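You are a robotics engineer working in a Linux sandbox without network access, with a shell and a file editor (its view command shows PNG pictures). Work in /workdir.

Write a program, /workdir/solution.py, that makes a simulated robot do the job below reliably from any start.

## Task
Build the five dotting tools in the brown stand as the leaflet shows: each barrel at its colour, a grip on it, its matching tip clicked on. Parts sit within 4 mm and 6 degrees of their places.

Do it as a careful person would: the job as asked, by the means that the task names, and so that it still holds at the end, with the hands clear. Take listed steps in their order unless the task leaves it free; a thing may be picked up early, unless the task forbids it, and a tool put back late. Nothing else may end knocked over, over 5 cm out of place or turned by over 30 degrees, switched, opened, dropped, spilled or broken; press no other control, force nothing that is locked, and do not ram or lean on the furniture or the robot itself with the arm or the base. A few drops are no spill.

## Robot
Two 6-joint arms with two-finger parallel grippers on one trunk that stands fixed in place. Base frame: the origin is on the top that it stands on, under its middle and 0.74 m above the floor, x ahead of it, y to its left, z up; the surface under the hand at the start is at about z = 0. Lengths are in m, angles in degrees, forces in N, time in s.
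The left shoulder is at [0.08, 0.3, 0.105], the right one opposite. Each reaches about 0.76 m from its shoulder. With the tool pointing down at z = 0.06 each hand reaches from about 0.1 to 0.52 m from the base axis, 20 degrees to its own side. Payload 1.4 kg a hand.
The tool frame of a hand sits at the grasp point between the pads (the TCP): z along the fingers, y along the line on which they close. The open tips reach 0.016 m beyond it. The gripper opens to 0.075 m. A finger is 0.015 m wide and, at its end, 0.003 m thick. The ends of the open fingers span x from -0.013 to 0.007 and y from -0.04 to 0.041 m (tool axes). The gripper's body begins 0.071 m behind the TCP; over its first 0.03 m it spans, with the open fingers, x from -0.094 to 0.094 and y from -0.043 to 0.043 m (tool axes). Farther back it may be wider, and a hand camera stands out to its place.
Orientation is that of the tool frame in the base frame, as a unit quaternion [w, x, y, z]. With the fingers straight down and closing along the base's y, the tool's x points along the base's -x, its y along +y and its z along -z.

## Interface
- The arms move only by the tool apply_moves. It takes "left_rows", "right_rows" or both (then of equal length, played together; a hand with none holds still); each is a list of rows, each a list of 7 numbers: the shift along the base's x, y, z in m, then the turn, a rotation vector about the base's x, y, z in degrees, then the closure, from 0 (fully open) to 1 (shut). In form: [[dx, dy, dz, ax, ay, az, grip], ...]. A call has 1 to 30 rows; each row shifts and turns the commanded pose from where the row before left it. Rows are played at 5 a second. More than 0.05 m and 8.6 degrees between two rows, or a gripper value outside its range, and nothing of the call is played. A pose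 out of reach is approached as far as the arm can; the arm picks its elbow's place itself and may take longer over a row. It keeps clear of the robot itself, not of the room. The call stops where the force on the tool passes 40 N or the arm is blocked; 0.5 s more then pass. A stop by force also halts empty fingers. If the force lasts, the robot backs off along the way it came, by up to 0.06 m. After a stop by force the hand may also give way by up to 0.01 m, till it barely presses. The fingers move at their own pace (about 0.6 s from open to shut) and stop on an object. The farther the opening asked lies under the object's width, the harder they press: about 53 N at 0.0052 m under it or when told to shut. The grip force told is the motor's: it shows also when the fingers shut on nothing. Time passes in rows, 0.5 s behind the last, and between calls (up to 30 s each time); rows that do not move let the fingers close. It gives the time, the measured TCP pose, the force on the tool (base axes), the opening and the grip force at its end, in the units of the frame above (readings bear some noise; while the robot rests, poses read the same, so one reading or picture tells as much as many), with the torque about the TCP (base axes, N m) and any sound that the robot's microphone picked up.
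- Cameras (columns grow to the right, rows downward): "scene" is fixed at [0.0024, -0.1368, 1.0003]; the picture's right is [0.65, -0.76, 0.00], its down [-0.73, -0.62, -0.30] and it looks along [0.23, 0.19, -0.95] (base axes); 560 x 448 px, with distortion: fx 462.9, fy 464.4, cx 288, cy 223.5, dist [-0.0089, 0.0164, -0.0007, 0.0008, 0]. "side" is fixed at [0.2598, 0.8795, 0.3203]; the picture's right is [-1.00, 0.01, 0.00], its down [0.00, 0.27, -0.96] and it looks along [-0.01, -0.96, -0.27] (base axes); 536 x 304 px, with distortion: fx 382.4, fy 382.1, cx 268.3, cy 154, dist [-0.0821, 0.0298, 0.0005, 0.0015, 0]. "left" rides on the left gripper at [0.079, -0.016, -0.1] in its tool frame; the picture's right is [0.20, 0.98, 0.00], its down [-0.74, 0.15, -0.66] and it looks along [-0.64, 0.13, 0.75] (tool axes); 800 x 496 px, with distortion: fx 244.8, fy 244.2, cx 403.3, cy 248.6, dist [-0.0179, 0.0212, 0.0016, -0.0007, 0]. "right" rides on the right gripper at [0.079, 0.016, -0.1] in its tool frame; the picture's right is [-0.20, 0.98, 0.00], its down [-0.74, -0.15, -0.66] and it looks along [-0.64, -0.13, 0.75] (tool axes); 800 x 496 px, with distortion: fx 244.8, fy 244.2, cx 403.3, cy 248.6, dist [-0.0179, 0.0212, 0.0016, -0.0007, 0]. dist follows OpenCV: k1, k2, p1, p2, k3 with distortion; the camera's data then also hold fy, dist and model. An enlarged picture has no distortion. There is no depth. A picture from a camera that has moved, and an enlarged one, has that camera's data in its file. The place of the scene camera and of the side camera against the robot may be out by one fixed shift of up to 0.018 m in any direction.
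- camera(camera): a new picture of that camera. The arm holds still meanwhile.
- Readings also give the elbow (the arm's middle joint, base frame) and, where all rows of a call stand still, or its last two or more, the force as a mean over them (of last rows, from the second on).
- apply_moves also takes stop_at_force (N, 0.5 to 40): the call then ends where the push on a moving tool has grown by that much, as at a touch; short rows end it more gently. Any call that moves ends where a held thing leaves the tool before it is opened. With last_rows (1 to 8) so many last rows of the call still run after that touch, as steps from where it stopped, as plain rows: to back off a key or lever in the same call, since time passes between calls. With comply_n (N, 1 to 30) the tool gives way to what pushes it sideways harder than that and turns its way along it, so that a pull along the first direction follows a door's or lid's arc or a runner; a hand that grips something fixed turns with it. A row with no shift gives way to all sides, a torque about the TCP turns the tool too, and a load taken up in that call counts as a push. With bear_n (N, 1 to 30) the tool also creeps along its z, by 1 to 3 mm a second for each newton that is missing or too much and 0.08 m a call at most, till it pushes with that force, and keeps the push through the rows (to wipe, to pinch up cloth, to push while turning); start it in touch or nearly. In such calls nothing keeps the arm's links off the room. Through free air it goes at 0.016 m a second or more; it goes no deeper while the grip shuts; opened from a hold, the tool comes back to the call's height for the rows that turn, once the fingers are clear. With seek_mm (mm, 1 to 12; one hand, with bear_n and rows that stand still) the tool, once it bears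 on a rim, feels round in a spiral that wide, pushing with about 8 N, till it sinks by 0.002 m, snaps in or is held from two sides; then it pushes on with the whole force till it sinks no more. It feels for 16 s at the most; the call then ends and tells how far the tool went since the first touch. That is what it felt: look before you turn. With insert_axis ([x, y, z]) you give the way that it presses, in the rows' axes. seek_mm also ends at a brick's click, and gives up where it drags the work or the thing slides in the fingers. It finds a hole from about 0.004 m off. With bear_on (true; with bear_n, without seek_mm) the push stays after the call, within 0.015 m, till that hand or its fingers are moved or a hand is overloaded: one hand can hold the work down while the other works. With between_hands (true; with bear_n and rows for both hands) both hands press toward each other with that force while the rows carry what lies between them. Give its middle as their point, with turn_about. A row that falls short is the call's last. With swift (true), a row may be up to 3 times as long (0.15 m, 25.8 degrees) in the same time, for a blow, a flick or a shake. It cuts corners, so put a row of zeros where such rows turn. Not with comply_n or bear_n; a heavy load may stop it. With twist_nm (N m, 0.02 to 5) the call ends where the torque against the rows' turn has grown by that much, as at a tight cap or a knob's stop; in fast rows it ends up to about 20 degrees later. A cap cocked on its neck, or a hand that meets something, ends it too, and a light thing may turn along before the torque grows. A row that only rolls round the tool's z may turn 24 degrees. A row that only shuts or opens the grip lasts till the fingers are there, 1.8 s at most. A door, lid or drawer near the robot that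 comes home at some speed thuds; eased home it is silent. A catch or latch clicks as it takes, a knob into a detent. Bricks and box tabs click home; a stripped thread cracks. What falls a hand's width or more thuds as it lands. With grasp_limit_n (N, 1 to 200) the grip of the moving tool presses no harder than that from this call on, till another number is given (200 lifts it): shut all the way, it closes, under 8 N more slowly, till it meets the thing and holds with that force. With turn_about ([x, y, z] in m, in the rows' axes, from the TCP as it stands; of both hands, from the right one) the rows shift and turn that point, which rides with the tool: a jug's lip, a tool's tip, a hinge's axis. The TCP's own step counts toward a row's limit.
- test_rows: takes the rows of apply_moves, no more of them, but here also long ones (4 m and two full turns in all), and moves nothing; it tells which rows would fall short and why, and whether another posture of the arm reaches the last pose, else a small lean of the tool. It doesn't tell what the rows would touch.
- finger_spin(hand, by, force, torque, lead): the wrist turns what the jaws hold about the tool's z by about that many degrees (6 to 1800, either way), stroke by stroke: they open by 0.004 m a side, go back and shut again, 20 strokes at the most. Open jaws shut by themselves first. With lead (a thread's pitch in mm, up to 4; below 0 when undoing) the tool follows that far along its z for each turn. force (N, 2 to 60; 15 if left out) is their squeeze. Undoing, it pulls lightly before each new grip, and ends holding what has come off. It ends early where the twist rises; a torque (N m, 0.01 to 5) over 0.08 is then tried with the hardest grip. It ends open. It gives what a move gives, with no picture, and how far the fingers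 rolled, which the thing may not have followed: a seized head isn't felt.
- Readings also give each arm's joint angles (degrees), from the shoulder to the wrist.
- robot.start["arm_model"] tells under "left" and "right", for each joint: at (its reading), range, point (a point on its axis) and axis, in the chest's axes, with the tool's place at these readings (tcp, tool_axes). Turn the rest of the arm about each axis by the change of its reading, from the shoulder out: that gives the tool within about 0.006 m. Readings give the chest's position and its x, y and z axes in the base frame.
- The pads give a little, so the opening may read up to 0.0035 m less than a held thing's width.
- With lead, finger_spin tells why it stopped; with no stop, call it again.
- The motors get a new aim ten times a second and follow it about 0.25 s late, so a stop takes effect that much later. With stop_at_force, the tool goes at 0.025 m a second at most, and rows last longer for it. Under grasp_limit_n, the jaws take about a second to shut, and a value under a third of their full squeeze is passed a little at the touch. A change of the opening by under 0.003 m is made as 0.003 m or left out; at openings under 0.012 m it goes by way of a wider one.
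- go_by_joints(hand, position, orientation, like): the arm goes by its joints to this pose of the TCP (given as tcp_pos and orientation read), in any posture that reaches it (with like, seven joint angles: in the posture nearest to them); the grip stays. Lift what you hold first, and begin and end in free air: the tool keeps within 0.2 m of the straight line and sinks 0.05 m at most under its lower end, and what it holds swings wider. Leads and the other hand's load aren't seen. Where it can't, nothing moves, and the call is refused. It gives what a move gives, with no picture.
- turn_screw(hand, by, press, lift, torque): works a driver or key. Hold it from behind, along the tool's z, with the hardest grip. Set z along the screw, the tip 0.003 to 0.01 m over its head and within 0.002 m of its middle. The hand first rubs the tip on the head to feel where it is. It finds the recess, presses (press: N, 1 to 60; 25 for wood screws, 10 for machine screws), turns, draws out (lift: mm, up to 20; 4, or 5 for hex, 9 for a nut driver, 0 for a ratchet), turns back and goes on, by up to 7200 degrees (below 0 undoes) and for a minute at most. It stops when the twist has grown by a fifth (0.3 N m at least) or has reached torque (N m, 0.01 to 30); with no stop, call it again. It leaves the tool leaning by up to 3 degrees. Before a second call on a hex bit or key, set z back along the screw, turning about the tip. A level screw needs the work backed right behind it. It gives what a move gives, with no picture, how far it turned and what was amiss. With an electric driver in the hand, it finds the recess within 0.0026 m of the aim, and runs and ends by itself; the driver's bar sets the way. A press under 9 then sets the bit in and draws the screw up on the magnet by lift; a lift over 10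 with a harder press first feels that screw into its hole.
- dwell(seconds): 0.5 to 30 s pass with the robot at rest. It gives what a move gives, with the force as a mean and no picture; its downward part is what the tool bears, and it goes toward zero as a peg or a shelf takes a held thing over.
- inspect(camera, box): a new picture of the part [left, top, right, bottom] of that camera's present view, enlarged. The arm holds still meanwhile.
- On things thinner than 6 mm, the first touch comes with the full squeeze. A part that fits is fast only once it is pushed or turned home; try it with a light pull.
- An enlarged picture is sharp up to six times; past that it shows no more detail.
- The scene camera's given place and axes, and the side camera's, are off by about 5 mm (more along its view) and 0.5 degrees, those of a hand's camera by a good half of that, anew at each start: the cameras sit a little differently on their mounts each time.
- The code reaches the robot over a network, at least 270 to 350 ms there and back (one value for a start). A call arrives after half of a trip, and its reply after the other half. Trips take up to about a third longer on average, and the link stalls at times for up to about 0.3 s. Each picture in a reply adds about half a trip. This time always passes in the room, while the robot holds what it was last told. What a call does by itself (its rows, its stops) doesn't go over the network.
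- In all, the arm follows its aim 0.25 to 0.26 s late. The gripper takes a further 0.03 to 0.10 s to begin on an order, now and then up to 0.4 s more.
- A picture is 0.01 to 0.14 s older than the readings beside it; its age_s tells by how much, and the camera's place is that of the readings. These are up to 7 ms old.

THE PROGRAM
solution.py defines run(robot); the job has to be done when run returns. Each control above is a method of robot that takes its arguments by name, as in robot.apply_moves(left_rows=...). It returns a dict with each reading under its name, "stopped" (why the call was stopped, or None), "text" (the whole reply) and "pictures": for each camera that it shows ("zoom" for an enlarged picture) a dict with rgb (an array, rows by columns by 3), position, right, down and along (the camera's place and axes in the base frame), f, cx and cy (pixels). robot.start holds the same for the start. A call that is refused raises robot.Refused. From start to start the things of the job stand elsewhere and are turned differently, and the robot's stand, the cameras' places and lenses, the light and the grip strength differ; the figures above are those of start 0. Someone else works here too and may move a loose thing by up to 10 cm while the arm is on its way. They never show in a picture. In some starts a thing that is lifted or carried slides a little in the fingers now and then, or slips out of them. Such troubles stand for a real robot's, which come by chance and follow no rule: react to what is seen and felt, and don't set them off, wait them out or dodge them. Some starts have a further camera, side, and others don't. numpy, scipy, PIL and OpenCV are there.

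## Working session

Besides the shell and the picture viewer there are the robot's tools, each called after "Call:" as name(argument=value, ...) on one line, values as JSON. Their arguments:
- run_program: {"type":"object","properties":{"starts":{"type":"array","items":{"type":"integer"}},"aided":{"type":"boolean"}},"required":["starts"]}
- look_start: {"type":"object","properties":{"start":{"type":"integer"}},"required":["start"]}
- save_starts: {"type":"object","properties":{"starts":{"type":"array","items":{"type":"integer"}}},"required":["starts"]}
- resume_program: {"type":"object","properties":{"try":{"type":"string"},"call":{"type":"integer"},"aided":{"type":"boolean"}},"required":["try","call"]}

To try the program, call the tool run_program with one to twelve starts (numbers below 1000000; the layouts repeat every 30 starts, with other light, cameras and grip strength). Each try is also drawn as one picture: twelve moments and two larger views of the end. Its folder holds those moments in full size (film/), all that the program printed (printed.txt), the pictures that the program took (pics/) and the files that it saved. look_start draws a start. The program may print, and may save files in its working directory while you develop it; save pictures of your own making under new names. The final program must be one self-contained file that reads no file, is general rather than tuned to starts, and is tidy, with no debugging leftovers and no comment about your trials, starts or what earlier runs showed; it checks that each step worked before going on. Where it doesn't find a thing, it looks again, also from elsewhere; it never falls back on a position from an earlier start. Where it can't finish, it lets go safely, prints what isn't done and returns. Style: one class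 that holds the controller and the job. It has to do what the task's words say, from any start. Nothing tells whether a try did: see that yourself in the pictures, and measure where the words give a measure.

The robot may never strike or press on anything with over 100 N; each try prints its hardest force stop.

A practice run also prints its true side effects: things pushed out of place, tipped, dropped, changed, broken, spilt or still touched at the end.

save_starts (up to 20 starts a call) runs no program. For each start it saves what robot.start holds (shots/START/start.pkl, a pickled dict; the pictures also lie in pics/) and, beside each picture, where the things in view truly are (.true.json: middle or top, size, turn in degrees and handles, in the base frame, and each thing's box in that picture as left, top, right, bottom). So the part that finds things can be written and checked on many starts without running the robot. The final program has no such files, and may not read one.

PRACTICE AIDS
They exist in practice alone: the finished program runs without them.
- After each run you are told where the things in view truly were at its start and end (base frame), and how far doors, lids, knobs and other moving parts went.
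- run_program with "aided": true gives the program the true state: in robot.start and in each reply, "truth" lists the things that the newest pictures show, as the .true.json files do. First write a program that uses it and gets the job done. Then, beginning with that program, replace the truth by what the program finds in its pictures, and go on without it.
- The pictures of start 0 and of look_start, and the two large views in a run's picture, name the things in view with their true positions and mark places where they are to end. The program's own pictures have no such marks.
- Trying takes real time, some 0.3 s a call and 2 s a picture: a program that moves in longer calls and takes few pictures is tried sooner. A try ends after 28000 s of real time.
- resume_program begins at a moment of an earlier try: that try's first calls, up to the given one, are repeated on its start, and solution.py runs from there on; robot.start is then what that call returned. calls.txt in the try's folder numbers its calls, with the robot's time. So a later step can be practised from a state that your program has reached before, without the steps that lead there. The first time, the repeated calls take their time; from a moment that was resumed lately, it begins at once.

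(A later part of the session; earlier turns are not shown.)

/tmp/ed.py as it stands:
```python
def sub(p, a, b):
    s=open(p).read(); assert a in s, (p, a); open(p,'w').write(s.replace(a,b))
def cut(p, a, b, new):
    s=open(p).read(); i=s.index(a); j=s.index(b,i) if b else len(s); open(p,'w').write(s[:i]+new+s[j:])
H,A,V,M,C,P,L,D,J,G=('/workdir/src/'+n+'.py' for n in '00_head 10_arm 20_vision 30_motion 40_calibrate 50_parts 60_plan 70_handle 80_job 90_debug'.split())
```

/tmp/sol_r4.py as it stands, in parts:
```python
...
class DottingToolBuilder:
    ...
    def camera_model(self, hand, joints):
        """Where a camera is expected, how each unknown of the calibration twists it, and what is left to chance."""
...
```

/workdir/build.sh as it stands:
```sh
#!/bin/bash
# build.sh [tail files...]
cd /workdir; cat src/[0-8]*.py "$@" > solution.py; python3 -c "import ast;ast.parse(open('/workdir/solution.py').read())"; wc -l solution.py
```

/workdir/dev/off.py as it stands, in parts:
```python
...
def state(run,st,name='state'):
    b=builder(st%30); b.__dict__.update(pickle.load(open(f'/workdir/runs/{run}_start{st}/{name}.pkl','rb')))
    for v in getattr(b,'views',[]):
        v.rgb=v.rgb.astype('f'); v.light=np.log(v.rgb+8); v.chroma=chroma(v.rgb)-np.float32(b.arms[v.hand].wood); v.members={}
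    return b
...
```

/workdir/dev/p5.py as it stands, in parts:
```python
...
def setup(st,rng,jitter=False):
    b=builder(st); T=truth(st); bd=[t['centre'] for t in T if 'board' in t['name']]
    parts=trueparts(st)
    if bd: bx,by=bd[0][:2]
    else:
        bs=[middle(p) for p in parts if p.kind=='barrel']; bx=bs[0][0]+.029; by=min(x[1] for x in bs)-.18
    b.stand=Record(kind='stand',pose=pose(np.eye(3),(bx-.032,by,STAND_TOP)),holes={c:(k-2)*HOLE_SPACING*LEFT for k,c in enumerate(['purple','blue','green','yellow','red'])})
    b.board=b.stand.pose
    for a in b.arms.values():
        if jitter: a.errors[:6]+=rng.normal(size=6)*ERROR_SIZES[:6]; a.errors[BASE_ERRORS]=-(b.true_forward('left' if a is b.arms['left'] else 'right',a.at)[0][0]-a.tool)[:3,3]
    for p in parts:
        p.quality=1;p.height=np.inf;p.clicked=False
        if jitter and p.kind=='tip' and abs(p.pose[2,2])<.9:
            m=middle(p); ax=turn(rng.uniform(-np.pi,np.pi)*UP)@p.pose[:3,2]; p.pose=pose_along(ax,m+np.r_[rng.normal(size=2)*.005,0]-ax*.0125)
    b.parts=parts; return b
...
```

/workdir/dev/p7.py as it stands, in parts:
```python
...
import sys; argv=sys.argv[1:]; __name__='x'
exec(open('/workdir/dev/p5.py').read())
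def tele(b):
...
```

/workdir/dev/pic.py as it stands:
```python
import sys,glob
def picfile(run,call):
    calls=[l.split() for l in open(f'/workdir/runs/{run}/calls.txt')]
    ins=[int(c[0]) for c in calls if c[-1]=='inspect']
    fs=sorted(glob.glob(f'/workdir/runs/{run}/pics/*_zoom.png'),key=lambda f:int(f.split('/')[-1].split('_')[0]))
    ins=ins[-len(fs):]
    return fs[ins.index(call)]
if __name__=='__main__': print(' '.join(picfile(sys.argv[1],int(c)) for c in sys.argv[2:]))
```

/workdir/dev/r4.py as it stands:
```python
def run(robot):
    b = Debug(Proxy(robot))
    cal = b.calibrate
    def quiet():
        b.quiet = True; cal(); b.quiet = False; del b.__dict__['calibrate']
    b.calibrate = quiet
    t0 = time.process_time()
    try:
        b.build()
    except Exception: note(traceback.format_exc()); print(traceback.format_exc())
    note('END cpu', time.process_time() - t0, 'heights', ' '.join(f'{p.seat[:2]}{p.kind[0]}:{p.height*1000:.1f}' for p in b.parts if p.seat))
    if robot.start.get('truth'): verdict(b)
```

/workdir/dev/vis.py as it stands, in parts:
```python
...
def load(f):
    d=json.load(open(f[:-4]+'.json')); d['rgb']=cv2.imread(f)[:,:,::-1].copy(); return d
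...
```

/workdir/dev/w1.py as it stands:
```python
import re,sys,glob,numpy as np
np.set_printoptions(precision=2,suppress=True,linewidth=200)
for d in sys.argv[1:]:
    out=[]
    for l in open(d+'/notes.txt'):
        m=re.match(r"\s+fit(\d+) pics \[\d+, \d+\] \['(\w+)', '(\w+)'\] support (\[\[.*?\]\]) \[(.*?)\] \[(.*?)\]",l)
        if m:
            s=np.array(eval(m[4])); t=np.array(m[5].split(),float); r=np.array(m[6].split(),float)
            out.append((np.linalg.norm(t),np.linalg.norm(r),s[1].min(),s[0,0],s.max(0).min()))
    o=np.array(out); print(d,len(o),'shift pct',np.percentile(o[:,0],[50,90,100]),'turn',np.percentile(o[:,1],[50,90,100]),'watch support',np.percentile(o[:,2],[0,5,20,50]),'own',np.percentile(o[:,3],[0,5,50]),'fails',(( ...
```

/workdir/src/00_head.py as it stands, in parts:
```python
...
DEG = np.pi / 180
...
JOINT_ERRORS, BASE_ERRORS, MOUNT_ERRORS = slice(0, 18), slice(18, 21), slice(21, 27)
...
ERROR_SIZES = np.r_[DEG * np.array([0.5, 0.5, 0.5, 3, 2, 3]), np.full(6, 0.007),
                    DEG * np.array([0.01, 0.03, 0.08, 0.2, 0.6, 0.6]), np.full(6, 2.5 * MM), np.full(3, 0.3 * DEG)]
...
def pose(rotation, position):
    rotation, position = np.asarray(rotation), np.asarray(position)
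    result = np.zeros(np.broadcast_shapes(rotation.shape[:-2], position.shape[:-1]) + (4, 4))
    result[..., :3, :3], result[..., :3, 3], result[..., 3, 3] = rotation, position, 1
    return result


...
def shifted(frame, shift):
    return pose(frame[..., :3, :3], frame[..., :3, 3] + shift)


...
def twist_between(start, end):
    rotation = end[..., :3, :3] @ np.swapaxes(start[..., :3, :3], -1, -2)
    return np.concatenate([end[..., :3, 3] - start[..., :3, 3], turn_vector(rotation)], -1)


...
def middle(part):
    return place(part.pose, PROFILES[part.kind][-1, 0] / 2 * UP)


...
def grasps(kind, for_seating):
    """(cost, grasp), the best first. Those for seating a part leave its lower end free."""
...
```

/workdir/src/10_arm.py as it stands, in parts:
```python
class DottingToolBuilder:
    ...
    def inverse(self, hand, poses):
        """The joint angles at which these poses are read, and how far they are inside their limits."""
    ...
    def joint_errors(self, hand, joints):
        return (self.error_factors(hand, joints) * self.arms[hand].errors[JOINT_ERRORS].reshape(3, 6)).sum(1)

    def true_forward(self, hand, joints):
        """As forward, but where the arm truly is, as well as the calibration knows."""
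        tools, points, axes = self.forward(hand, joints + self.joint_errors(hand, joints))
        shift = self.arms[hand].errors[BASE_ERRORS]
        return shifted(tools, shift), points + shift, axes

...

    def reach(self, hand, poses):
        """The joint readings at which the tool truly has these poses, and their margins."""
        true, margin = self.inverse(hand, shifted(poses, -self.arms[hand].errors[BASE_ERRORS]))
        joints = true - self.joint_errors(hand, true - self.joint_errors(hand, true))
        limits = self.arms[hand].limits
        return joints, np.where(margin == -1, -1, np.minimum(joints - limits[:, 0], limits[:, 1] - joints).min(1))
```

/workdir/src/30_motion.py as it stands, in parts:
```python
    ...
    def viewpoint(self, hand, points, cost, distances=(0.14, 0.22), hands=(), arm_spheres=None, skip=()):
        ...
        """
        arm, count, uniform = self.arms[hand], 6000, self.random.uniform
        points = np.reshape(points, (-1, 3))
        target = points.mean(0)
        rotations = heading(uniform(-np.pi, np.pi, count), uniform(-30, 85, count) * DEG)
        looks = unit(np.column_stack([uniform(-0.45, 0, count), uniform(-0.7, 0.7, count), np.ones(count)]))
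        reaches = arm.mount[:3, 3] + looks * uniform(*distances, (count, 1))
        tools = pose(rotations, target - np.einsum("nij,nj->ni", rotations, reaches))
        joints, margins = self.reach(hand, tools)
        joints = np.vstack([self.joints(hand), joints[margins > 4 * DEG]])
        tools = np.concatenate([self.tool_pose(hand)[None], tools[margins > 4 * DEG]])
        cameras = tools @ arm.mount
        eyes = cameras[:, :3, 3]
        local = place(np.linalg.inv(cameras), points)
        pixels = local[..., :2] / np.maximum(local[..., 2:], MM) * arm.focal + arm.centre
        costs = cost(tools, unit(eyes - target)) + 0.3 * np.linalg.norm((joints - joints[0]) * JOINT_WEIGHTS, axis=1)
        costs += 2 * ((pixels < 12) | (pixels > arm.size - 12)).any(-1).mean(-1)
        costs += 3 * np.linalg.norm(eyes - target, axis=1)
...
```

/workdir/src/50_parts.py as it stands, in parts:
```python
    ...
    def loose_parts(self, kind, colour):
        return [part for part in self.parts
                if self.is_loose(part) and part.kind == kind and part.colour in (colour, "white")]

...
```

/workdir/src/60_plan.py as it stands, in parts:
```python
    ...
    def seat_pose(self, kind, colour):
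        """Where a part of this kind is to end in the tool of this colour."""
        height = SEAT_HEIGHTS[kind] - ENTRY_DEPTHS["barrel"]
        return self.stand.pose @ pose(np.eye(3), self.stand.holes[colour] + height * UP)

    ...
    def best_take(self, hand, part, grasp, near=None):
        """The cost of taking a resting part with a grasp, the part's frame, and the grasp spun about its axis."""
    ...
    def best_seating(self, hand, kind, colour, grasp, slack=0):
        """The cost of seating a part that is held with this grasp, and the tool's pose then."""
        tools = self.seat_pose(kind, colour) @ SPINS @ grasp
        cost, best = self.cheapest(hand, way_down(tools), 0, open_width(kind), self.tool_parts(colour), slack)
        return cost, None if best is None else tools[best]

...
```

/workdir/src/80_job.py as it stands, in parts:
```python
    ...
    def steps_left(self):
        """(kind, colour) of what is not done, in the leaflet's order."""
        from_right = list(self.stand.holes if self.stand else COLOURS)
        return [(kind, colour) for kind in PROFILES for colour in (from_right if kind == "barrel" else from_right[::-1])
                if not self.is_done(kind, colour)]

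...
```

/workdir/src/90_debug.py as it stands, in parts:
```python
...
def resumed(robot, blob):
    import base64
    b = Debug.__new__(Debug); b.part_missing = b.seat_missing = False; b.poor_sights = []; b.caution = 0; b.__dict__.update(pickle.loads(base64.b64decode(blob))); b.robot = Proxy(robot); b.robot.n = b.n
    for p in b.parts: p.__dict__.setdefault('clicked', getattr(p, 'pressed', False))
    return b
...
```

```bash
cd /workdir && cat > /tmp/t.py <<'E'
exec(open('/workdir/dev/off.py').read())
for st in (5,4):
    b=state('023',st); S=pickle.load(open(f'runs/023_start{st}/sights.pkl','rb')); out=[]
    def dq(hand,q):
        arm=b.arms[hand]; T=b.true_forward(hand,q)[0][0]; true=b.inverse(hand,T)[0][0]
        return (true-b.inverse(hand,shifted(T,-arm.errors[BASE_ERRORS]))[0][0])/DEG, true/DEG, (true-q)/DEG
    for s in S:
        cam=b.camera_model(s['hand'],s['joints'])[0]; t=twist_between(cam,b.stand.pose@s['on_stand']); d,true,tot=dq(s['hand'],s['joints'])
        out.append((round(abs(d).max(),1),s['hand'],d.round().tolist(),true.round().tolist(),tot.round().tolist(),(t[:3]*1000).round(1).tolist()))
    for o in sorted(out)[::-1][:8]: print('  ',*o)
    if st==5:
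        for q in ([118.77,-35.56,136.37,83.82,172.49,106.42],[-31.78,-66.34,156.75,20,29.08,-18.58]): print(dq('left',np.array(q)*DEG))
E
python3 /tmp/t.py
```

```text
   12.5 left [-9.0, -2.0, 3.0, -10.0, -5.0, -12.0] [84.0, -37.0, 124.0, 59.0, 137.0, 48.0] [-10.0, -2.0, 3.0, -5.0, -6.0, -17.0] [-7.5, 0.8, 0.6]
   9.5 left [-10.0, -0.0, 2.0, -6.0, -6.0, -8.0] [83.0, -41.0, 131.0, 48.0, 118.0, 28.0] [-10.0, -0.0, 2.0, -0.0, -7.0, -13.0] [-1.3, -0.2, -0.7]
   8.6 left [-1.0, 6.0, -9.0, 4.0, 0.0, -2.0] [28.0, 33.0, 65.0, 91.0, 36.0, -102.0] [-2.0, 7.0, -8.0, 9.0, -0.0, -7.0] [0.6, 0.4, 1.6]
   8.2 left [-7.0, 2.0, 1.0, -8.0, -3.0, -8.0] [63.0, -32.0, 134.0, 44.0, 132.0, 45.0] [-7.0, 2.0, 1.0, -2.0, -5.0, -13.0] [-0.3, -0.1, -0.2]
   7.6 left [-6.0, -0.0, 2.0, -7.0, -2.0, -8.0] [79.0, -17.0, 115.0, 54.0, 136.0, 52.0] [-6.0, 0.0, 2.0, -1.0, -4.0, -13.0] [-0.5, -0.2, -1.4]
   7.3 left [-7.0, 4.0, -0.0, -4.0, -6.0, -4.0] [58.0, -44.0, 146.0, 19.0, 92.0, 1.0] [-8.0, 4.0, 0.0, 2.0, -7.0, -9.0] [-0.5, 0.1, 0.2]
   6.9 left [-5.0, 1.0, 1.0, -7.0, -2.0, -7.0] [78.0, -4.0, 115.0, 40.0, 142.0, 55.0] [-5.0, 1.0, 2.0, -1.0, -3.0, -12.0] [0.4, 0.5, -1.6]
   6.9 left [-5.0, 1.0, 1.0, -7.0, -2.0, -7.0] [76.0, -8.0, 115.0, 49.0, 139.0, 60.0] [-5.0, 1.0, 1.0, -1.0, -3.0, -12.0] [0.7, -0.1, -1.0]
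(array([-12.85, -22.36,  12.14, -51.49,  -5.14, -62.72]), array([105.51, -57.72, 149.  ,  37.85, 165.77,  38.65]), array([-13.26, -22.16,  12.63, -45.97,  -6.72, -67.77]))
(array([  8.34,   5.23,   2.07, -12.75,   7.61,   6.43]), array([-23.93, -60.97, 159.41,  13.17,  36.09, -17.01]), array([ 7.85,  5.37,  2.66, -6.83,  7.01,  1.57]))
   4.0 right [1.0, -3.0, 4.0, -1.0, 0.0, 1.0] [53.0, 39.0, 51.0, 79.0, 96.0, 25.0] [1.0, -2.0, 4.0, -4.0, 0.0, -2.0] [-0.4, 0.6, -0.1]
   3.7 left [3.0, -0.0, -0.0, 3.0, 1.0, 4.0] [50.0, -33.0, 131.0, 58.0, 128.0, 54.0] [3.0, -0.0, -0.0, 1.0, 3.0, 4.0] [0.3, -0.5, -0.5]
   3.6 right [1.0, -3.0, 4.0, -2.0, 0.0, 2.0] [30.0, 11.0, 88.0, 60.0, 31.0, -67.0] [1.0, -3.0, 4.0, -5.0, 1.0, -2.0] [-0.2, -0.9, 1.0]
   3.4 right [1.0, -3.0, 3.0, -2.0, 1.0, 1.0] [32.0, 15.0, 88.0, 37.0, 39.0, -43.0] [1.0, -3.0, 3.0, -4.0, 1.0, -2.0] [0.1, -1.1, 1.7]
   3.4 left [2.0, 1.0, -2.0, 3.0, 0.0, 3.0] [81.0, -2.0, 102.0, 76.0, 145.0, 85.0] [2.0, 1.0, -1.0, 1.0, 2.0, 3.0] [-0.7, -0.8, -3.1]
   3.3 right [2.0, 0.0, -1.0, 3.0, 1.0, 3.0] [79.0, 31.0, 70.0, 56.0, 148.0, 64.0] [2.0, 1.0, -1.0, 0.0, 0.0, -1.0] [0.4, -0.4, -0.7]
   3.3 right [1.0, -2.0, 3.0, -1.0, 0.0, 1.0] [46.0, 30.0, 66.0, 75.0, 95.0, 39.0] [1.0, -2.0, 3.0, -4.0, 0.0, -2.0] [0.2, 0.2, 0.7]
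   3.3 left [3.0, 1.0, -1.0, 3.0, 1.0, 3.0] [71.0, -23.0, 127.0, 45.0, 139.0, 52.0] [3.0, 1.0, -1.0, 1.0, 3.0, 3.0] [-0.2, -0.4, -1.6]
```

```bash
cd /workdir && python3 - <<'E'
exec(open('/tmp/ed.py').read())
cut(A,'    def reach(self, hand, poses):',None,'''    def reach(self, hand, poses):
        """The joint readings at which the tool truly has these poses, and their margins.

        The calibration does not hold near singular postures, where the base's error amounts to large turns of joints.
        """
        arm = self.arms[hand]
        true, margin = self.inverse(hand, shifted(poses, -arm.errors[BASE_ERRORS]))
        joints = true - self.joint_errors(hand, true - self.joint_errors(hand, true))
        regular = 3 * (10.5 * DEG - np.abs(self.inverse(hand, poses)[0] - true))
        margins = np.min([joints - arm.limits[:, 0], arm.limits[:, 1] - joints, regular], axis=(0, 2))
        return joints, np.where(margin == -1, -1, margins)

''')
s=open('dev/p5.py').read()
s=s.replace("if jitter: a.errors[:6]+=rng.normal(size=6)*ERROR_SIZES[:6];","if jitter: a.errors[:6]+=rng.normal(size=6)*ERROR_SIZES[:6]; a.errors[3]=rng.choice([-6,6])*DEG;")
open('dev/p5.py','w').write(s)
E
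(timeout 560 python3 dev/p7.py $(seq 0 2 28) > /tmp/o1 2>&1 & timeout 560 python3 dev/p7.py $(seq 1 2 29) > /tmp/o2 2>&1; wait); cat /tmp/o1 /tmp/o2
```

```text
0 ['Spurplegrip', 'Syellowtip', 'Sbluetip', 'Spurpletip'] 1055 rows 15s
2 ['Sredbarrel', 'Syellowtip', 'Sgreentip', 'Sbluetip'] 1010 rows 15s
4 ['Syellowtip'] 1201 rows 16s
6 [] 1175 rows 17s
8 ['Spurplegrip', 'Sredtip'] 1098 rows 23s
10 ['Syellowtip'] 1174 rows 24s
12 ['Sredbarrel', 'Syellowtip', 'Sgreentip', 'Sbluetip'] 958 rows 17s
14 [] 1142 rows 15s
16 [] 1198 rows 16s
18 ['Syellowtip', 'Sgreentip'] 1098 rows 18s
20 ['Sgreenbarrel'] 1132 rows 14s
22 ['Sredbarrel', 'Sgreentip'] 1117 rows 17s
24 ['Sgreentip'] 1158 rows 12s
26 ['Sgreentip'] 1126 rows 13s
28 ['Sredtip', 'Syellowtip'] 1072 rows 15s
1 ['Sredbarrel', 'Syellowtip'] 1079 rows 15s
3 [] 1212 rows 15s
5 ['Sredbarrel', 'Sgreentip'] 1177 rows 25s
7 ['Sredtip', 'Sgreentip'] 1030 rows 15s
9 ['Sredbarrel', 'Syellowtip', 'Sgreentip'] 1014 rows 15s
11 ['Syellowtip'] 1116 rows 17s
13 [] 1188 rows 15s
15 [] 1146 rows 18s
17 ['Sredtip', 'Sgreentip'] 1111 rows 17s
19 ['Sgreenbarrel', 'Sredbarrel'] 1191 rows 24s
21 ['Sredbarrel', 'Sgreentip', 'Sbluetip'] 997 rows 13s
23 ['Syellowtip'] 1144 rows 17s
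25 ['Sgreentip', 'Sbluetip'] 1126 rows 19s
27 ['Sgreentip'] 1126 rows 14s
29 [] 1235 rows 20s
```

```bash
cd /workdir && cat > /tmp/t.py <<'E'
import sys; __name__='x'
exec(open('/workdir/dev/p5.py').read())
for st,colour in ((2,'red'),(12,'red'),(20,'green'),(22,'red'),(1,'red'),(5,'red'),(9,'red'),(19,'green'),(21,'red')):
    rng=np.random.default_rng(st); b=setup(st,rng,True)
    for kind,c in b.steps_left():
        p=b.loose_parts(kind,c)[0]
        if c==colour: break
        p.seat=c; p.pose=b.seat_pose(kind,c); p.height=0
    G=grasps('barrel',True)
    tk={h:[b.best_take(h,p,g)[0]<99 for _,g in G] for h in b.arms}; se={h:[b.best_seating(h,'barrel',colour,g)[0]<99 for _,g in G] for h in b.arms}
    pit=lambda ok:sorted({round(np.degrees(np.arccos(-g[2,2]))) for (_,g),o in zip(G,ok) if o})
    print(st,colour,b.stand.pose[:2,3],middle(p),[a.errors[18:21]*1000 for a in b.arms.values()],'\n   take',{h:pit(v) for h,v in tk.items()},'seat',{h:pit(v) for h,v in se.items()})
E
python3 /tmp/t.py
```

```text
2 red [0.32 0.11] [0.32 0.37 0.02] [array([25.1 , -7.41, -3.98]), array([-25.19,  -3.58,   7.99])] 
   take {'left': [78, 85], 'right': []} seat {'left': [40, 58, 63, 68], 'right': [40, 58, 63, 68, 73, 78, 85]}
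12 red [0.27 0.06] [0.27 0.32 0.02] [array([ 26.97, -12.31,   1.71]), array([27.75, 10.99, -0.43])] 
   take {'left': [68, 73, 78, 85], 'right': []} seat {'left': [40, 58, 63], 'right': [40, 58, 63, 68, 73, 78, 85]}
20 green [0.32 0.11] [0.32 0.29 0.02] [array([-21.62,  -4.56,  14.6 ]), array([-22.18,   4.96,   7.23])] 
   take {'left': [85], 'right': []} seat {'left': [40, 58, 63, 68, 73], 'right': [40, 58, 63, 68, 73, 78, 85]}
22 red [0.32 0.11] [0.32 0.37 0.02] [array([-26.37, -16.42,   1.63]), array([24.5 , -1.26, -3.62])] 
   take {'left': [85], 'right': []} seat {'left': [40, 58, 63, 68, 73], 'right': [40, 58, 63, 68, 73, 78, 85]}
1 red [0.32 0.11] [0.32 0.37 0.02] [array([-23.65,  -3.05,  11.36]), array([26.35,  3.4 , -0.53])] 
   take {'left': [85], 'right': []} seat {'left': [40, 58, 63, 68, 73, 78], 'right': [40, 58, 63, 68, 73, 78, 85]}
5 red [0.27 0.06] [0.27 0.32 0.02] [array([25.94, -8.66, -5.55]), array([-21.07,  -2.55,  13.51])] 
   take {'left': [73, 78, 85], 'right': []} seat {'left': [40, 58, 63, 68], 'right': [40, 58, 63, 68, 73, 78, 85]}
9 red [0.32 0.11] [0.32 0.37 0.02] [array([22.89, -9.98, -3.88]), array([24.47,  7.71, -4.18])] 
   take {'left': [78, 85], 'right': []} seat {'left': [40, 58, 63, 68], 'right': [40, 58, 63, 68, 73, 78, 85]}
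19 green [0.27 0.16] [0.27 0.34 0.02] [array([26.53, -8.36,  1.34]), array([26.57,  3.92,  0.36])] 
   take {'left': [78, 85], 'right': []} seat {'left': [40, 58, 63, 68], 'right': [40, 58, 63, 68, 73, 78, 85]}
21 red [0.32 0.11] [0.32 0.37 0.02] [array([-27.82,  -0.3 ,   9.27]), array([-22.59,  10.92,   9.16])] 
   take {'left': [85], 'right': []} seat {'left': [40, 58, 63, 68, 73, 78], 'right': [40, 58, 63, 68, 73, 78, 85]}
```

```bash
cd /workdir && cat > /tmp/t.py <<'E'
exec(open('/workdir/dev/off.py').read())
b=state('023',5); S=pickle.load(open(f'runs/023_start5/sights.pkl','rb'))
for s in S:
    if s['hand']=='left':
        cam=b.camera_model(s['hand'],s['joints'])[0]; t=twist_between(cam,b.stand.pose@s['on_stand'])
        m=np.delete(s['motor'],2); print(m,m-s['joints']/DEG,t[:3]*1000)
E
python3 /tmp/t.py
```

```text
[ 40.3   3.7 103.6  64.6  96.5  43.8] [ 0.07 -0.19  0.23 -0.12  0.05  0.1 ] [-0.09 -0.4   0.56]
[ 85.7 -17.2 113.1  55.7 139.8  64.6] [0.17 0.08 0.02 0.08 0.11 0.16] [-0.47 -0.21 -1.41]
[ 66.  -48.3 145.3  17.2  99.    9.2] [ 0.05 -0.23  0.11  0.1   0.02 -0.08] [-0.46  0.1   0.23]
[ 60.6 -21.  124.7  34.2 100.9  19.2] [ 0.05 -0.12  0.17 -0.07  0.03 -0.  ] [-0.29 -0.34 -0.19]
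[ 63.7  -3.9 103.2  62.3  89.2  -2.8] [-0.02 -0.05  0.04  0.1  -0.08 -0.13] [0.   0.38 0.01]
[56.1 27.9 76.7 71.5 89.6 28.3] [0.02 0.03 0.09 0.01 0.01 0.02] [0.22 0.14 0.13]
[ 60.7  17.3  87.9  63.2 109.8  78.6] [ 0.01  0.05 -0.05  0.04  0.03 -0.03] [ 1.34  0.42 -0.11]
[ 29.3  25.7  73.6  81.9  35.7 -96.1] [-0.17  0.13 -0.04  0.2  -0.   -0.33] [0.55 0.39 1.57]
[ 82.4 -13.5 122.3  27.  135.3  48.3] [-0.   -0.06  0.04 -0.    0.05 -0.01] [ 1.22  0.15 -1.19]
[ 47.5 -26.6 128.5  41.1  54.5 -40.3] [-0.08 -0.09  0.11  0.02 -0.06 -0.13] [ 0.16 -1.22  0.01]
[ 59.2 -24.2 123.1  47.2 116.4  44.7] [ 0.03 -0.02  0.01  0.06  0.04  0.03] [-0.29 -0.31  0.03]
[ 34.4 -13.4 109.5  56.3  84.4 -11.4] [-0.01 -0.16  0.13 -0.07  0.02 -0.1 ] [-0.21 -0.12  0.47]
[ 19.7 -16.1 118.9  39.4  43.  -46. ] [-0.15 -0.04  0.09  0.1  -0.12 -0.23] [ 0.36 -1.6   0.59]
[ 80.8  -8.5 113.5  50.5 141.9  72. ] [ 0.03  0.12 -0.06  0.15  0.09  0.08] [ 0.65 -0.09 -1.03]
[ 17.  -10.5 116.1  74.   62.2  82.6] [ 0.14  0.02 -0.1  -0.02  0.1   0.03] [-0.05 -0.83  1.62]
[ 92.7 -41.1 128.2  48.  126.   41.2] [ 0.13 -0.01  0.03  0.14  0.13  0.05] [-1.25 -0.15 -0.72]
[ 44.3  -1.3 104.   70.1  90.6 101.4] [ 0.05 -0.02 -0.08  0.06  0.05 -0.03] [-0.75 -0.92  0.95]
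[ 31.9 -32.3 131.7  36.4  45.3 -37.5] [-0.23 -0.05  0.03  0.19 -0.12 -0.23] [ 0.51 -1.07  0.29]
[ 83.4  -5.2 113.6  41.6 145.3  66.5] [ 0.22  0.13 -0.03  0.57  0.15  0.33] [ 0.37  0.49 -1.57]
[ 23.9 -16.2 125.8  25.7  43.  -37.9] [-0.15 -0.02  0.1   0.12 -0.06 -0.18] [ 0.37 -0.96  1.16]
[ 58.7 -24.6 123.6  43.8 118.9  42.9] [ 0.11  0.02  0.01  0.02  0.12 -0.05] [ 0.48 -0.14  0.01]
[ 51.4 -40.7 139.8  25.5  92.6   6.5] [ 0.07 -0.1   0.13  0.11  0.17  0.04] [-0.02 -0.4   0.12]
[ 26.4 -12.9 121.7  33.9  45.4 -45.4] [-0.16 -0.03  0.06  0.08 -0.09 -0.21] [ 0.52 -0.83  0.91]
[ 70.2 -33.3 132.5  46.2 137.2  58.1] [ 0.24  0.25 -0.12  0.2   0.14  0.15] [-0.33 -0.11 -0.24]
[ 49.3 -39.5 137.8  32.1  58.5 -24.7] [-0.24 -0.05  0.01  0.08 -0.2  -0.15] [ 0.2  -0.96  0.11]
[ 78.2 -10.3 113.5  39.8 124.7  47.9] [-0.05 -0.12  0.23  0.06  0.07 -0.01] [ 0.77  0.16 -0.76]
[ 79.4   5.1  95.7  72.5  90.9 -10. ] [-0.08 -0.16  0.05  0.07 -0.09 -0.1 ] [-0.24  0.49 -0.21]
[ 30.7 -30.9 135.2  26.7  52.9 -29.3] [ 0.02 -0.01  0.08  0.01 -0.06 -0.14] [ 0.74 -0.97  0.4 ]
[ 94.  -35.3 120.6  63.8 142.8  65.1] [0.24 0.01 0.02 0.07 0.08 0.16] [-7.53  0.76  0.58]
```

```bash
cd /workdir && python3 - <<'E'
exec(open('/tmp/ed.py').read())
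sub(A,'def reach(self, hand, poses):','def reach(self, hand, poses, most_turn=15 * DEG):')
sub(A,'regular = 3 * (10.5 * DEG - np.abs','regular = 2 * (most_turn - np.abs')
sub(M,'joints, margins = self.reach(hand, tools)\n        joints = np.vstack','joints, margins = self.reach(hand, tools, most_turn=10.5 * DEG)\n        joints = np.vstack')
E
python3 /tmp/t.py >/dev/null; (timeout 560 python3 dev/p5.py 0 1 > /tmp/o1 2>&1 & timeout 560 python3 dev/p5.py 1 1 > /tmp/o2 2>&1; wait); cat /tmp/o1 /tmp/o2
```

```text
0 [0.32 0.06] pug:S1 blt:S3 6s
2 [0.32 0.11] yeb:3 reb:S0 grt:S2 6s
4 [0.32 0.11] yet:S1 grt:S1 4s
6 [ 0.32 -0.04] ret:3 yet:S0 grt:S2 3s
8 [ 0.27 -0.04] pug:5 ret:- yet:S0 blt:S1 5s
10 [0.27 0.01] yet:S4 blt:4 put:S0 4s
12 [0.27 0.06] ret:S1 5s
14 [0.32 0.01]  3s
16 [0.32 0.01]  3s
18 [0.27 0.01] grt:S0 blt:S1 4s
20 [0.32 0.11]  4s
22 [0.32 0.11] yet:4 grt:S4 5s
24 [0.32 0.11] grt:S2 5s
26 [0.32 0.01]  3s
28 [ 0.27 -0.04] yet:S0 grt:S1 blt:S3 put:S0 5s
1 [0.32 0.11]  4s
3 [0.32 0.01] put:S0 4s
5 [0.27 0.06]  4s
7 [0.32 0.01] put:S0 4s
9 [0.32 0.11] yet:5 4s
11 [0.32 0.11]  3s
13 [0.32 0.01]  3s
15 [ 0.27 -0.04] grt:4 3s
17 [0.27 0.06] blt:S0 put:S1 4s
19 [0.27 0.16] reb:S0 yet:S0 6s
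21 [0.32 0.11]  4s
23 [0.27 0.11]  4s
25 [0.27 0.06]  3s
27 [0.32 0.01] ret:S1 yet:S0 grt:3 put:S1 4s
29 [0.27 0.06] yet:5 4s
```

```bash
cd /workdir && sed -i 's/b.poor_sights = \[\]; b.caution = 0; b.__dict__.update(pickle.loads(base64.b64decode(blob)));/b.__dict__.update(pickle.loads(base64.b64decode(blob))); [a.__dict__.setdefault("skew", np.eye(4)) for a in b.arms.values()];/' src/90_debug.py && ./build.sh src/90_debug.py dev/r4.py
```

```text
1871 solution.py
```

Call:
run_program(starts=[8,10,19,22,28,12], aided=true)

```text
start 8: the program ran to its end; ended at 933 s after 648 calls; force stops 0; side effects: none; picture: runs/024_start8/film.png
truly, at the start (base frame, m): red tool barrel middle [0.269, 0.223, 0.024], turned 90.0 degrees; white ribbed grip middle [0.32, -0.193, 0.024], turned -22.0 degrees; yellow tool barrel middle [0.269, 0.307, 0.024], turned 90.0 degrees; white ribbed grip middle [0.362, -0.29, 0.024], turned -40.0 degrees; green tool barrel middle [0.269, 0.139, 0.024], turned 90.0 degrees; white ribbed grip middle [0.298, -0.305, 0.024], turned -90.0 degrees; blue tool barrel middle [0.269, 0.265, 0.024], turned 90.0 degrees; white ribbed grip middle [0.298, -0.347, 0.024], turned -90.0 degrees; purple tool barrel middle [0.269, 0.181, 0.024], turned 90.0 degrees; white ribbed grip middle [0.278, -0.458, 0.007], turned 180.0 degrees; yellow ball tip middle [0.204, -0.213, 0.014], turned 82.0 degrees; green ball tip middle [0.168, -0.397, 0.014], turned 0.0 degrees; blue ball tip middle [0.219, -0.252, 0.014], turned -7.0 degrees; purple ball tip middle [0.233, -0.305, 0.029], turned -90.0 degrees; tool set leaflet middle [0.562, -0.051, 0.133], turned -90.0 degrees; tool work board middle [0.298, -0.041, 0.012],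 turned -90.0 degrees
truly, at the end (base frame, m): red tool barrel middle [0.269, 0.044, 0.075], turned 50.0 degrees; white ribbed grip middle [0.268, -0.002, 0.108], turned 3.0 degrees; yellow tool barrel middle [0.268, -0.002, 0.075], turned 30.0 degrees; white ribbed grip middle [0.269, 0.043, 0.108], turned 14.0 degrees; green tool barrel middle [0.268, -0.049, 0.075], turned 32.0 degrees; white ribbed grip middle [0.268, -0.048, 0.108], turned -42.0 degrees; blue tool barrel middle [0.268, -0.094, 0.075], turned 31.0 degrees; white ribbed grip middle [0.268, -0.095, 0.108], turned -40.0 degrees; purple tool barrel middle [0.267, -0.141, 0.075], turned 31.0 degrees; white ribbed grip middle [0.268, -0.14, 0.108], turned -81.0 degrees; red ball tip middle [0.269, 0.044, 0.142], turned -87.0 degrees; yellow ball tip middle [0.268, -0.002, 0.142], turned -152.0 degrees; green ball tip middle [0.268, -0.049, 0.142], turned -141.0 degrees; blue ball tip middle [0.267, -0.094, 0.144], turned -129.0 degrees; purple ball tip middle [0.267, -0.141, 0.143], turned -10.0 degrees; brown tool stand middle [0.262, -0.048, 0.029], turned -90.0 degrees

start 10: the program ran to its end; ended at 1617 s after 871 calls; force stops 0; side effects: none; picture: runs/024_start10/film.png
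truly, at the start (base frame, m): red tool barrel middle [0.269, 0.273, 0.024], turned 90.0 degrees; white ribbed grip middle [0.298, -0.171, 0.024], turned -90.0 degrees; yellow tool barrel middle [0.269, 0.357, 0.024], turned 90.0 degrees; white ribbed grip middle [0.298, -0.213, 0.024], turned -90.0 degrees; green tool barrel middle [0.269, 0.189, 0.024], turned 90.0 degrees; white ribbed grip middle [0.335, -0.248, 0.024], turned -114.0 degrees; blue tool barrel middle [0.269, 0.315, 0.024], turned 90.0 degrees; white ribbed grip middle [0.298, -0.297, 0.024], turned -90.0 degrees; purple tool barrel middle [0.269, 0.231, 0.024], turned 90.0 degrees; white ribbed grip middle [0.336, -0.316, 0.024], turned 115.0 degrees; red ball tip middle [0.233, -0.297, 0.028], turned -90.0 degrees; yellow ball tip middle [0.142, -0.156, 0.009], turned 163.0 degrees; green ball tip middle [0.211, -0.398, 0.009], turned 113.0 degrees; blue ball tip middle [0.198, -0.203, 0.014], turned -130.0 degrees; purple ball tip middle [0.16, -0.245, 0.014], turned 170.0 degrees; tool set leaflet middle [0.563, 0.091, 0.133], turned -90.0 degrees
truly, at the end (base frame, m): red tool barrel middle [0.245, 0.067, 0.075], turned 31.0 degrees; white ribbed grip middle [0.244, 0.067, 0.108], turned -49.0 degrees; yellow tool barrel middle [0.255, 0.022, 0.075], turned 52.0 degrees; white ribbed grip middle [0.284, -0.113, 0.108], turned -92.0 degrees; green tool barrel middle [0.264, -0.022, 0.075], turned 43.0 degrees; white ribbed grip middle [0.265, -0.023, 0.108], turned -62.0 degrees; blue tool barrel middle [0.274, -0.068, 0.075], turned 46.0 degrees; white ribbed grip middle [0.255, 0.022, 0.108], turned -21.0 degrees; purple tool barrel middle [0.284, -0.113, 0.075], turned 45.0 degrees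; white ribbed grip middle [0.274, -0.068, 0.108], turned 95.0 degrees; red ball tip middle [0.244, 0.067, 0.142], turned 21.0 degrees; yellow ball tip middle [0.254, 0.022, 0.142], turned -97.0 degrees; green ball tip middle [0.449, 0.132, 0.014], turned 45.0 degrees; blue ball tip middle [0.274, -0.068, 0.143], turned -150.0 degrees; purple ball tip middle [0.283, -0.113, 0.144], turned -172.0 degrees; tool set leaflet middle [0.563, 0.091, 0.133], turned -90.0 degrees
Not done: the green tool's tip is not in its place.

start 19: the program ran to its end; ended at 966 s after 638 calls; force stops 0; side effects: none; picture: runs/024_start19/film.png
truly, at the start (base frame, m): red tool barrel middle [0.269, 0.423, 0.024], turned 90.0 degrees; white ribbed grip middle [0.317, 0.021, 0.024], turned 178.0 degrees; yellow tool barrel middle [0.269, 0.507, 0.024], turned 90.0 degrees; white ribbed grip middle [0.298, -0.063, 0.024], turned -90.0 degrees; green tool barrel middle [0.269, 0.339, 0.024], turned 90.0 degrees; white ribbed grip middle [0.298, -0.105, 0.024], turned -90.0 degrees; blue tool barrel middle [0.269, 0.465, 0.024], turned 90.0 degrees; white ribbed grip middle [0.298, -0.147, 0.024], turned -90.0 degrees; purple tool barrel middle [0.269, 0.381, 0.024], turned 90.0 degrees; white ribbed grip middle [0.279, -0.239, 0.024], turned 6.0 degrees; red ball tip middle [0.192, -0.158, 0.014], turned 58.0 degrees; yellow ball tip middle [0.17, 0.012, 0.014], turned 57.0 degrees; green ball tip middle [0.177, -0.207, 0.014], turned -144.0 degrees; blue ball tip middle [0.157, -0.065, 0.014], turned 113.0 degrees; purple ball tip middle [0.233, -0.105, 0.029], turned -90.0 degrees; tool work board middle [0.298, 0.159, 0.012], turned -90.0 degrees
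truly, at the end (base frame, m): red tool barrel middle [0.267, 0.25, 0.075], turned 99.0 degrees; white ribbed grip middle [0.267, 0.25, 0.108], turned -162.0 degrees; yellow tool barrel middle [0.267, 0.204, 0.075], turned 70.0 degrees; white ribbed grip middle [0.266, 0.158, 0.108], turned -61.0 degrees; green tool barrel middle [0.266, 0.158, 0.075], turned 90.0 degrees; white ribbed grip middle [0.267, 0.204, 0.108], turned -59.0 degrees; blue tool barrel middle [0.266, 0.112, 0.075], turned 50.0 degrees; white ribbed grip middle [0.266, 0.066, 0.108], turned -60.0 degrees; purple tool barrel middle [0.266, 0.066, 0.075], turned 60.0 degrees; white ribbed grip middle [0.266, 0.112, 0.108], turned 44.0 degrees; red ball tip middle [0.267, 0.25, 0.142], turned -147.0 degrees; yellow ball tip middle [0.266, 0.204, 0.142], turned -153.0 degrees; green ball tip middle [0.266, 0.158, 0.143], turned -101.0 degrees; blue ball tip middle [0.266, 0.112, 0.143], turned -113.0 degrees; purple ball tip middle [0.265, 0.067, 0.143], turned -81.0 degrees; brown tool stand middle [0.261, 0.158, 0.029], turned -90.0 degrees

start 22: the program ran to its end; ended at 914 s after 619 calls; force stops 0; side effects: none; picture: runs/024_start22/film.png
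truly, at the start (base frame, m): red tool barrel middle [0.319, 0.373, 0.024], turned 90.0 degrees; white ribbed grip middle [0.362, -0.073, 0.024], turned -23.0 degrees; yellow tool barrel middle [0.319, 0.457, 0.024], turned 90.0 degrees; white ribbed grip middle [0.348, -0.113, 0.024], turned -90.0 degrees; green tool barrel middle [0.319, 0.289, 0.024], turned 90.0 degrees; white ribbed grip middle [0.347, -0.142, 0.024], turned 98.0 degrees; blue tool barrel middle [0.319, 0.415, 0.024], turned 90.0 degrees; white ribbed grip middle [0.388, -0.197, 0.024], turned -1.0 degrees; purple tool barrel middle [0.319, 0.331, 0.024], turned 90.0 degrees; white ribbed grip middle [0.348, -0.239, 0.024], turned -90.0 degrees; red ball tip middle [0.289, -0.213, 0.014], turned 77.0 degrees; yellow ball tip middle [0.211, -0.072, 0.014], turned -135.0 degrees; green ball tip middle [0.187, -0.241, 0.005], turned -169.0 degrees; blue ball tip middle [0.283, -0.113, 0.029], turned -90.0 degrees; purple ball tip middle [0.188, -0.184, 0.009], turned -140.0 degrees; tool work board middle [0.348, 0.109, 0.012], turned -90.0 degrees
truly, at the end (base frame, m): red tool barrel middle [0.317, 0.198, 0.075], turned 41.0 degrees; white ribbed grip middle [0.317, 0.152, 0.108], turned -3.0 degrees; yellow tool barrel middle [0.317, 0.152, 0.075], turned 100.0 degrees; white ribbed grip middle [0.318, 0.06, 0.108], turned -77.0 degrees; green tool barrel middle [0.317, 0.106, 0.075], turned 30.0 degrees; white ribbed grip middle [0.318, 0.014, 0.108], turned 118.0 degrees; blue tool barrel middle [0.318, 0.06, 0.075], turned 40.0 degrees; white ribbed grip middle [0.317, 0.106, 0.108], turned 39.0 degrees; purple tool barrel middle [0.318, 0.014, 0.075], turned 40.0 degrees; white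 ribbed grip middle [0.317, 0.198, 0.108], turned -38.0 degrees; red ball tip middle [0.317, 0.198, 0.142], turned -167.0 degrees; yellow ball tip middle [0.317, 0.152, 0.142], turned -161.0 degrees; green ball tip middle [0.317, 0.106, 0.142], turned -2.0 degrees; blue ball tip middle [0.317, 0.06, 0.143], turned -79.0 degrees; purple ball tip middle [0.318, 0.015, 0.143], turned -67.0 degrees; brown tool stand middle [0.311, 0.106, 0.029], turned -90.0 degrees

start 28: the program ran to its end; ended at 1212 s after 775 calls; force stops 0; side effects: none; picture: runs/024_start28/film.png
truly, at the start (base frame, m): red tool barrel middle [0.269, 0.223, 0.024], turned 90.0 degrees; white ribbed grip middle [0.296, -0.201, 0.024], turned 32.0 degrees; yellow tool barrel middle [0.269, 0.307, 0.024], turned 90.0 degrees; white ribbed grip middle [0.298, -0.263, 0.024], turned -90.0 degrees; green tool barrel middle [0.269, 0.139, 0.024], turned 90.0 degrees; white ribbed grip middle [0.336, -0.284, 0.024], turned 87.0 degrees; blue tool barrel middle [0.269, 0.265, 0.024], turned 90.0 degrees; white ribbed grip middle [0.298, -0.311, 0.024], turned 117.0 degrees; purple tool barrel middle [0.269, 0.181, 0.024], turned 90.0 degrees; white ribbed grip middle [0.277, -0.39, 0.024], turned -148.0 degrees; red ball tip middle [0.18, -0.364, 0.014], turned -85.0 degrees; yellow ball tip middle [0.176, -0.14, 0.014], turned 87.0 degrees; green ball tip middle [0.157, -0.392, 0.014], turned 17.0 degrees; blue ball tip middle [0.18, -0.248, 0.014], turned -155.0 degrees; purple ball tip middle [0.202, -0.289, 0.015], turned -66.0 degrees; tool work board middle [0.298, -0.041, 0.012], turned -90.0 degrees
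truly, at the end (base frame, m): red tool barrel middle [0.26, 0.044, 0.075], turned 24.0 degrees; white ribbed grip middle [0.26, 0.044, 0.108], turned 67.0 degrees; yellow tool barrel middle [0.255, -0.002, 0.075], turned 23.0 degrees; white ribbed grip middle [0.25, -0.048, 0.108], turned -45.0 degrees; green tool barrel middle [0.25, -0.048, 0.075], turned 22.0 degrees; white ribbed grip middle [0.245, -0.094, 0.108], turned 144.0 degrees; blue tool barrel middle [0.245, -0.094, 0.075], turned 26.0 degrees; white ribbed grip middle [0.255, -0.002, 0.108], turned 161.0 degrees; purple tool barrel middle [0.24, -0.14, 0.075], turned 29.0 degrees; white ribbed grip middle [0.24, -0.139, 0.108], turned 63.0 degrees; red ball tip middle [0.26, 0.044, 0.142], turned -126.0 degrees; yellow ball tip middle [0.255, -0.002, 0.142], turned -155.0 degrees; green ball tip middle [0.25, -0.048, 0.143], turned -123.0 degrees; blue ball tip middle [0.245, -0.093, 0.143], turned -31.0 degrees; purple ball tip middle [0.239, -0.14, 0.143], turned -142.0 degrees; brown tool stand middle [0.244, -0.047, 0.029], turned -96.0 degrees

start 12: the program ran to its end; ended at 860 s after 595 calls; force stops 0; side effects: none; picture: runs/024_start12/film.png
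truly, at the start (base frame, m): red tool barrel middle [0.269, 0.323, 0.024], turned 90.0 degrees; white ribbed grip middle [0.273, -0.125, 0.024], turned -15.0 degrees; yellow tool barrel middle [0.269, 0.407, 0.024], turned 90.0 degrees; white ribbed grip middle [0.318, -0.18, 0.024], turned 2.0 degrees; green tool barrel middle [0.269, 0.239, 0.024], turned 90.0 degrees; white ribbed grip middle [0.342, -0.229, 0.024], turned 134.0 degrees; blue tool barrel middle [0.269, 0.365, 0.024], turned 90.0 degrees; white ribbed grip middle [0.298, -0.247, 0.024], turned -90.0 degrees; purple tool barrel middle [0.269, 0.281, 0.024], turned 90.0 degrees; white ribbed grip middle [0.287, -0.319, 0.024], turned 151.0 degrees; red ball tip middle [0.203, -0.249, 0.014], turned 127.0 degrees; yellow ball tip middle [0.179, -0.078, 0.014], turned -76.0 degrees; green ball tip middle [0.221, -0.345, 0.013], turned -65.0 degrees; blue ball tip middle [0.181, -0.154, 0.014], turned 87.0 degrees; purple ball tip middle [0.233, -0.205, 0.029], turned -90.0 degrees; tool work board middle [0.298, 0.059, 0.012], turned -90.0 degrees
truly, at the end (base frame, m): red tool barrel middle [0.264, 0.152, 0.075], turned 21.0 degrees; white ribbed grip middle [0.264, 0.013, 0.108], turned 0.0 degrees; yellow tool barrel middle [0.264, 0.106, 0.075], turned 51.0 degrees; white ribbed grip middle [0.264, 0.152, 0.108], turned 41.0 degrees; green tool barrel middle [0.264, 0.059, 0.075], turned 60.0 degrees; white ribbed grip middle [0.263, 0.059, 0.108], turned 176.0 degrees; blue tool barrel middle [0.263, 0.013, 0.075], turned 40.0 degrees; white ribbed grip middle [0.263, 0.105, 0.108], turned -40.0 degrees; purple tool barrel middle [0.263, -0.033, 0.075], turned 30.0 degrees; white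 ribbed grip middle [0.263, -0.033, 0.108], turned -151.0 degrees; red ball tip middle [0.263, 0.152, 0.142], turned -149.0 degrees; yellow ball tip middle [0.263, 0.106, 0.143], turned -109.0 degrees; green ball tip middle [0.263, 0.06, 0.143], turned -132.0 degrees; blue ball tip middle [0.264, 0.013, 0.143], turned -149.0 degrees; purple ball tip middle [0.263, -0.033, 0.144], turned -30.0 degrees; brown tool stand middle [0.258, 0.059, 0.029], turned -90.0 degrees
```

```bash
cd /workdir; for s in 8 10 19 22 28 12; do echo == $s; grep "SETBACK\|DOUBTED\|END\|REPLAN\|STAGED\|NOTE" runs/024_start$s/notes.txt | cut -c1-200; done; python3 dev/w1.py runs/024_start*
```

```text
== 8
TAKE right red tip [ 161.47 -323.9    15.32] [-0.63 -0.74 -0.23] cost 0.96 grasp pitch 103 STAGED
SETBACK 439 the tip and its seat on the yellow tool were not made out
END cpu 119.851091821 heights pub:0.1 blb:0.0 grb:0.2 yeb:0.1 reb:0.0 reg:-0.1 yeg:-0.1 grg:-0.2 blg:-0.2 pug:-0.3 ret:-1.2 yet:-1.3 grt:-1.7 blt:-0.4 put:-1.4
== 10
SETBACK 471 the tip is not on the green tool
SETBACK 484 the green tip is not where it was
SETBACK 527 no tip for the green tool was found
  REPLAN
SETBACK 544 the green tip is not where it was
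SETBACK 559 the green tip is not where it was
TAKE right blue tip [ 205.21 -199.54   15.43] [-0.65 -0.73 -0.22] cost 0.52 grasp pitch 103 STAGED
SETBACK 592 the tip and its seat on the blue tool were not made out
TAKE right purple tip [ 162.45 -248.88   15.32] [-0.94  0.2  -0.27] cost 0.11 grasp pitch 90 STAGED
SETBACK 701 the green tip is not where it was
SETBACK 745 no tip for the green tool was found
SETBACK 786 no tip for the green tool was found
SETBACK 826 no tip for the green tool was found
TAKE left green tip [410.09  89.44  15.38] [ 0.24  0.94 -0.24] cost 0.66 grasp pitch 103 STAGED
  REPLAN
SETBACK 847 no hand can get at a tip for the green tool
SETBACK 855 no hand can get at a tip for the green tool
SETBACK 857 no hand can get at a tip for the green tool
SETBACK 858 no hand can get at a tip for the green tool
SETBACK 859 no hand can get at a tip for the green tool
SETBACK 860 no hand can get at a tip for the green tool
END cpu 244.24433707999998 heights pub:0.5 blb:0.7 grb:-0.1 yeb:-0.0 reb:-0.1 reg:-0.1 yeg:-0.1 grg:-0.2 blg:-0.2 pug:-0.2 ret:-1.3 yet:-1.6 blt:-2.4 put:-1.5
== 19
SETBACK 310 the left arm did not get there: None
TAKE right yellow tip [163.46   6.11  15.24] [ 0.51  0.82 -0.26] cost 0.53 grasp pitch 103 STAGED
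TAKE right green tip [ 181.07 -205.7    15.39] [-0.77 -0.6  -0.19] cost 0.52 grasp pitch 103 STAGED
END cpu 108.037376828 heights pub:0.1 blb:0.0 grb:-0.2 yeb:-0.6 reb:-0.5 reg:-0.2 yeg:-0.1 grg:0.1 blg:-0.4 pug:-0.2 ret:-1.1 yet:-1.5 grt:1.1 blt:-0.7 put:-0.5
== 22
SETBACK 451 the fingers did not get hold of the green tip
END cpu 106.606975579 heights pub:0.4 blb:-0.1 grb:-0.0 yeb:0.3 reb:-0.1 reg:-0.2 yeg:0.0 grg:-0.0 blg:0.0 pug:-0.2 ret:-1.5 yet:-1.1 grt:-1.6 blt:-1.3 put:-0.2
== 28
TAKE right blue tip [ 180.37 -246.96   15.63] [-0.9 -0.4 -0.2] cost 1.35 grasp pitch 118 STAGED
SETBACK 576 the tip is not on the blue tool
  REPLAN
SETBACK 593 the blue tip is not where it was
SETBACK 602 the blue tip is not where it was
  REPLAN
  REPLAN
TAKE right blue tip [146.86 -57.98  15.97] [-0.93 -0.1  -0.35] cost 0.56 grasp pitch 90 STAGED
SETBACK 653 the tip and its seat on the blue tool were not made out
END cpu 167.536940469 heights pub:0.3 blb:-0.2 grb:-0.4 yeb:-0.0 reb:-0.2 reg:-0.0 yeg:0.0 grg:-0.0 blg:-0.1 pug:-0.1 ret:-1.5 yet:-1.3 grt:-1.1 blt:-1.1 put:-1.6
== 12
TAKE right yellow tip [174.82 -73.26  15.47] [ 0.23 -0.95 -0.22] cost 0.09 grasp pitch 90 STAGED
SETBACK 427 no hand can get at a tip for the green tool
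END cpu 110.94558492 heights pub:0.4 blb:0.1 grb:0.4 yeb:0.1 reb:-0.1 reg:-0.2 yeg:-0.1 grg:-0.1 blg:-0.1 pug:-0.1 ret:-1.0 yet:-0.6 grt:-1.3 blt:-1.7 put:-0.9
runs/024_start10 95 shift pct [1.16 2.43 4.3 ] turn [0.15 0.34 0.64] watch support [0.34 0.45 0.68 0.84] own [0.52 0.67 0.88] fails 6
runs/024_start12 92 shift pct [1.14 2.42 4.11] turn [0.14 0.29 0.56] watch support [0.5  0.64 0.72 0.84] own [0.53 0.65 0.87] fails 0
runs/024_start19 95 shift pct [1.1  2.34 4.1 ] turn [0.14 0.31 0.53] watch support [0.45 0.6  0.7  0.83] own [0.51 0.57 0.89] fails 2
runs/024_start22 96 shift pct [1.17 2.38 5.88] turn [0.14 0.28 0.54] watch support [0.57 0.63 0.69 0.85] own [0.57 0.67 0.88] fails 0
runs/024_start28 120 shift pct [1.26 2.56 6.28] turn [0.17 0.34 0.73] watch support [0.   0.49 0.67 0.81] own [0.53 0.6  0.88] fails 6
runs/024_start8 108 shift pct [0.94 2.31 4.14] turn [0.13 0.31 0.79] watch support [0.45 0.62 0.73 0.86] own [0.5  0.64 0.88] fails 2
```

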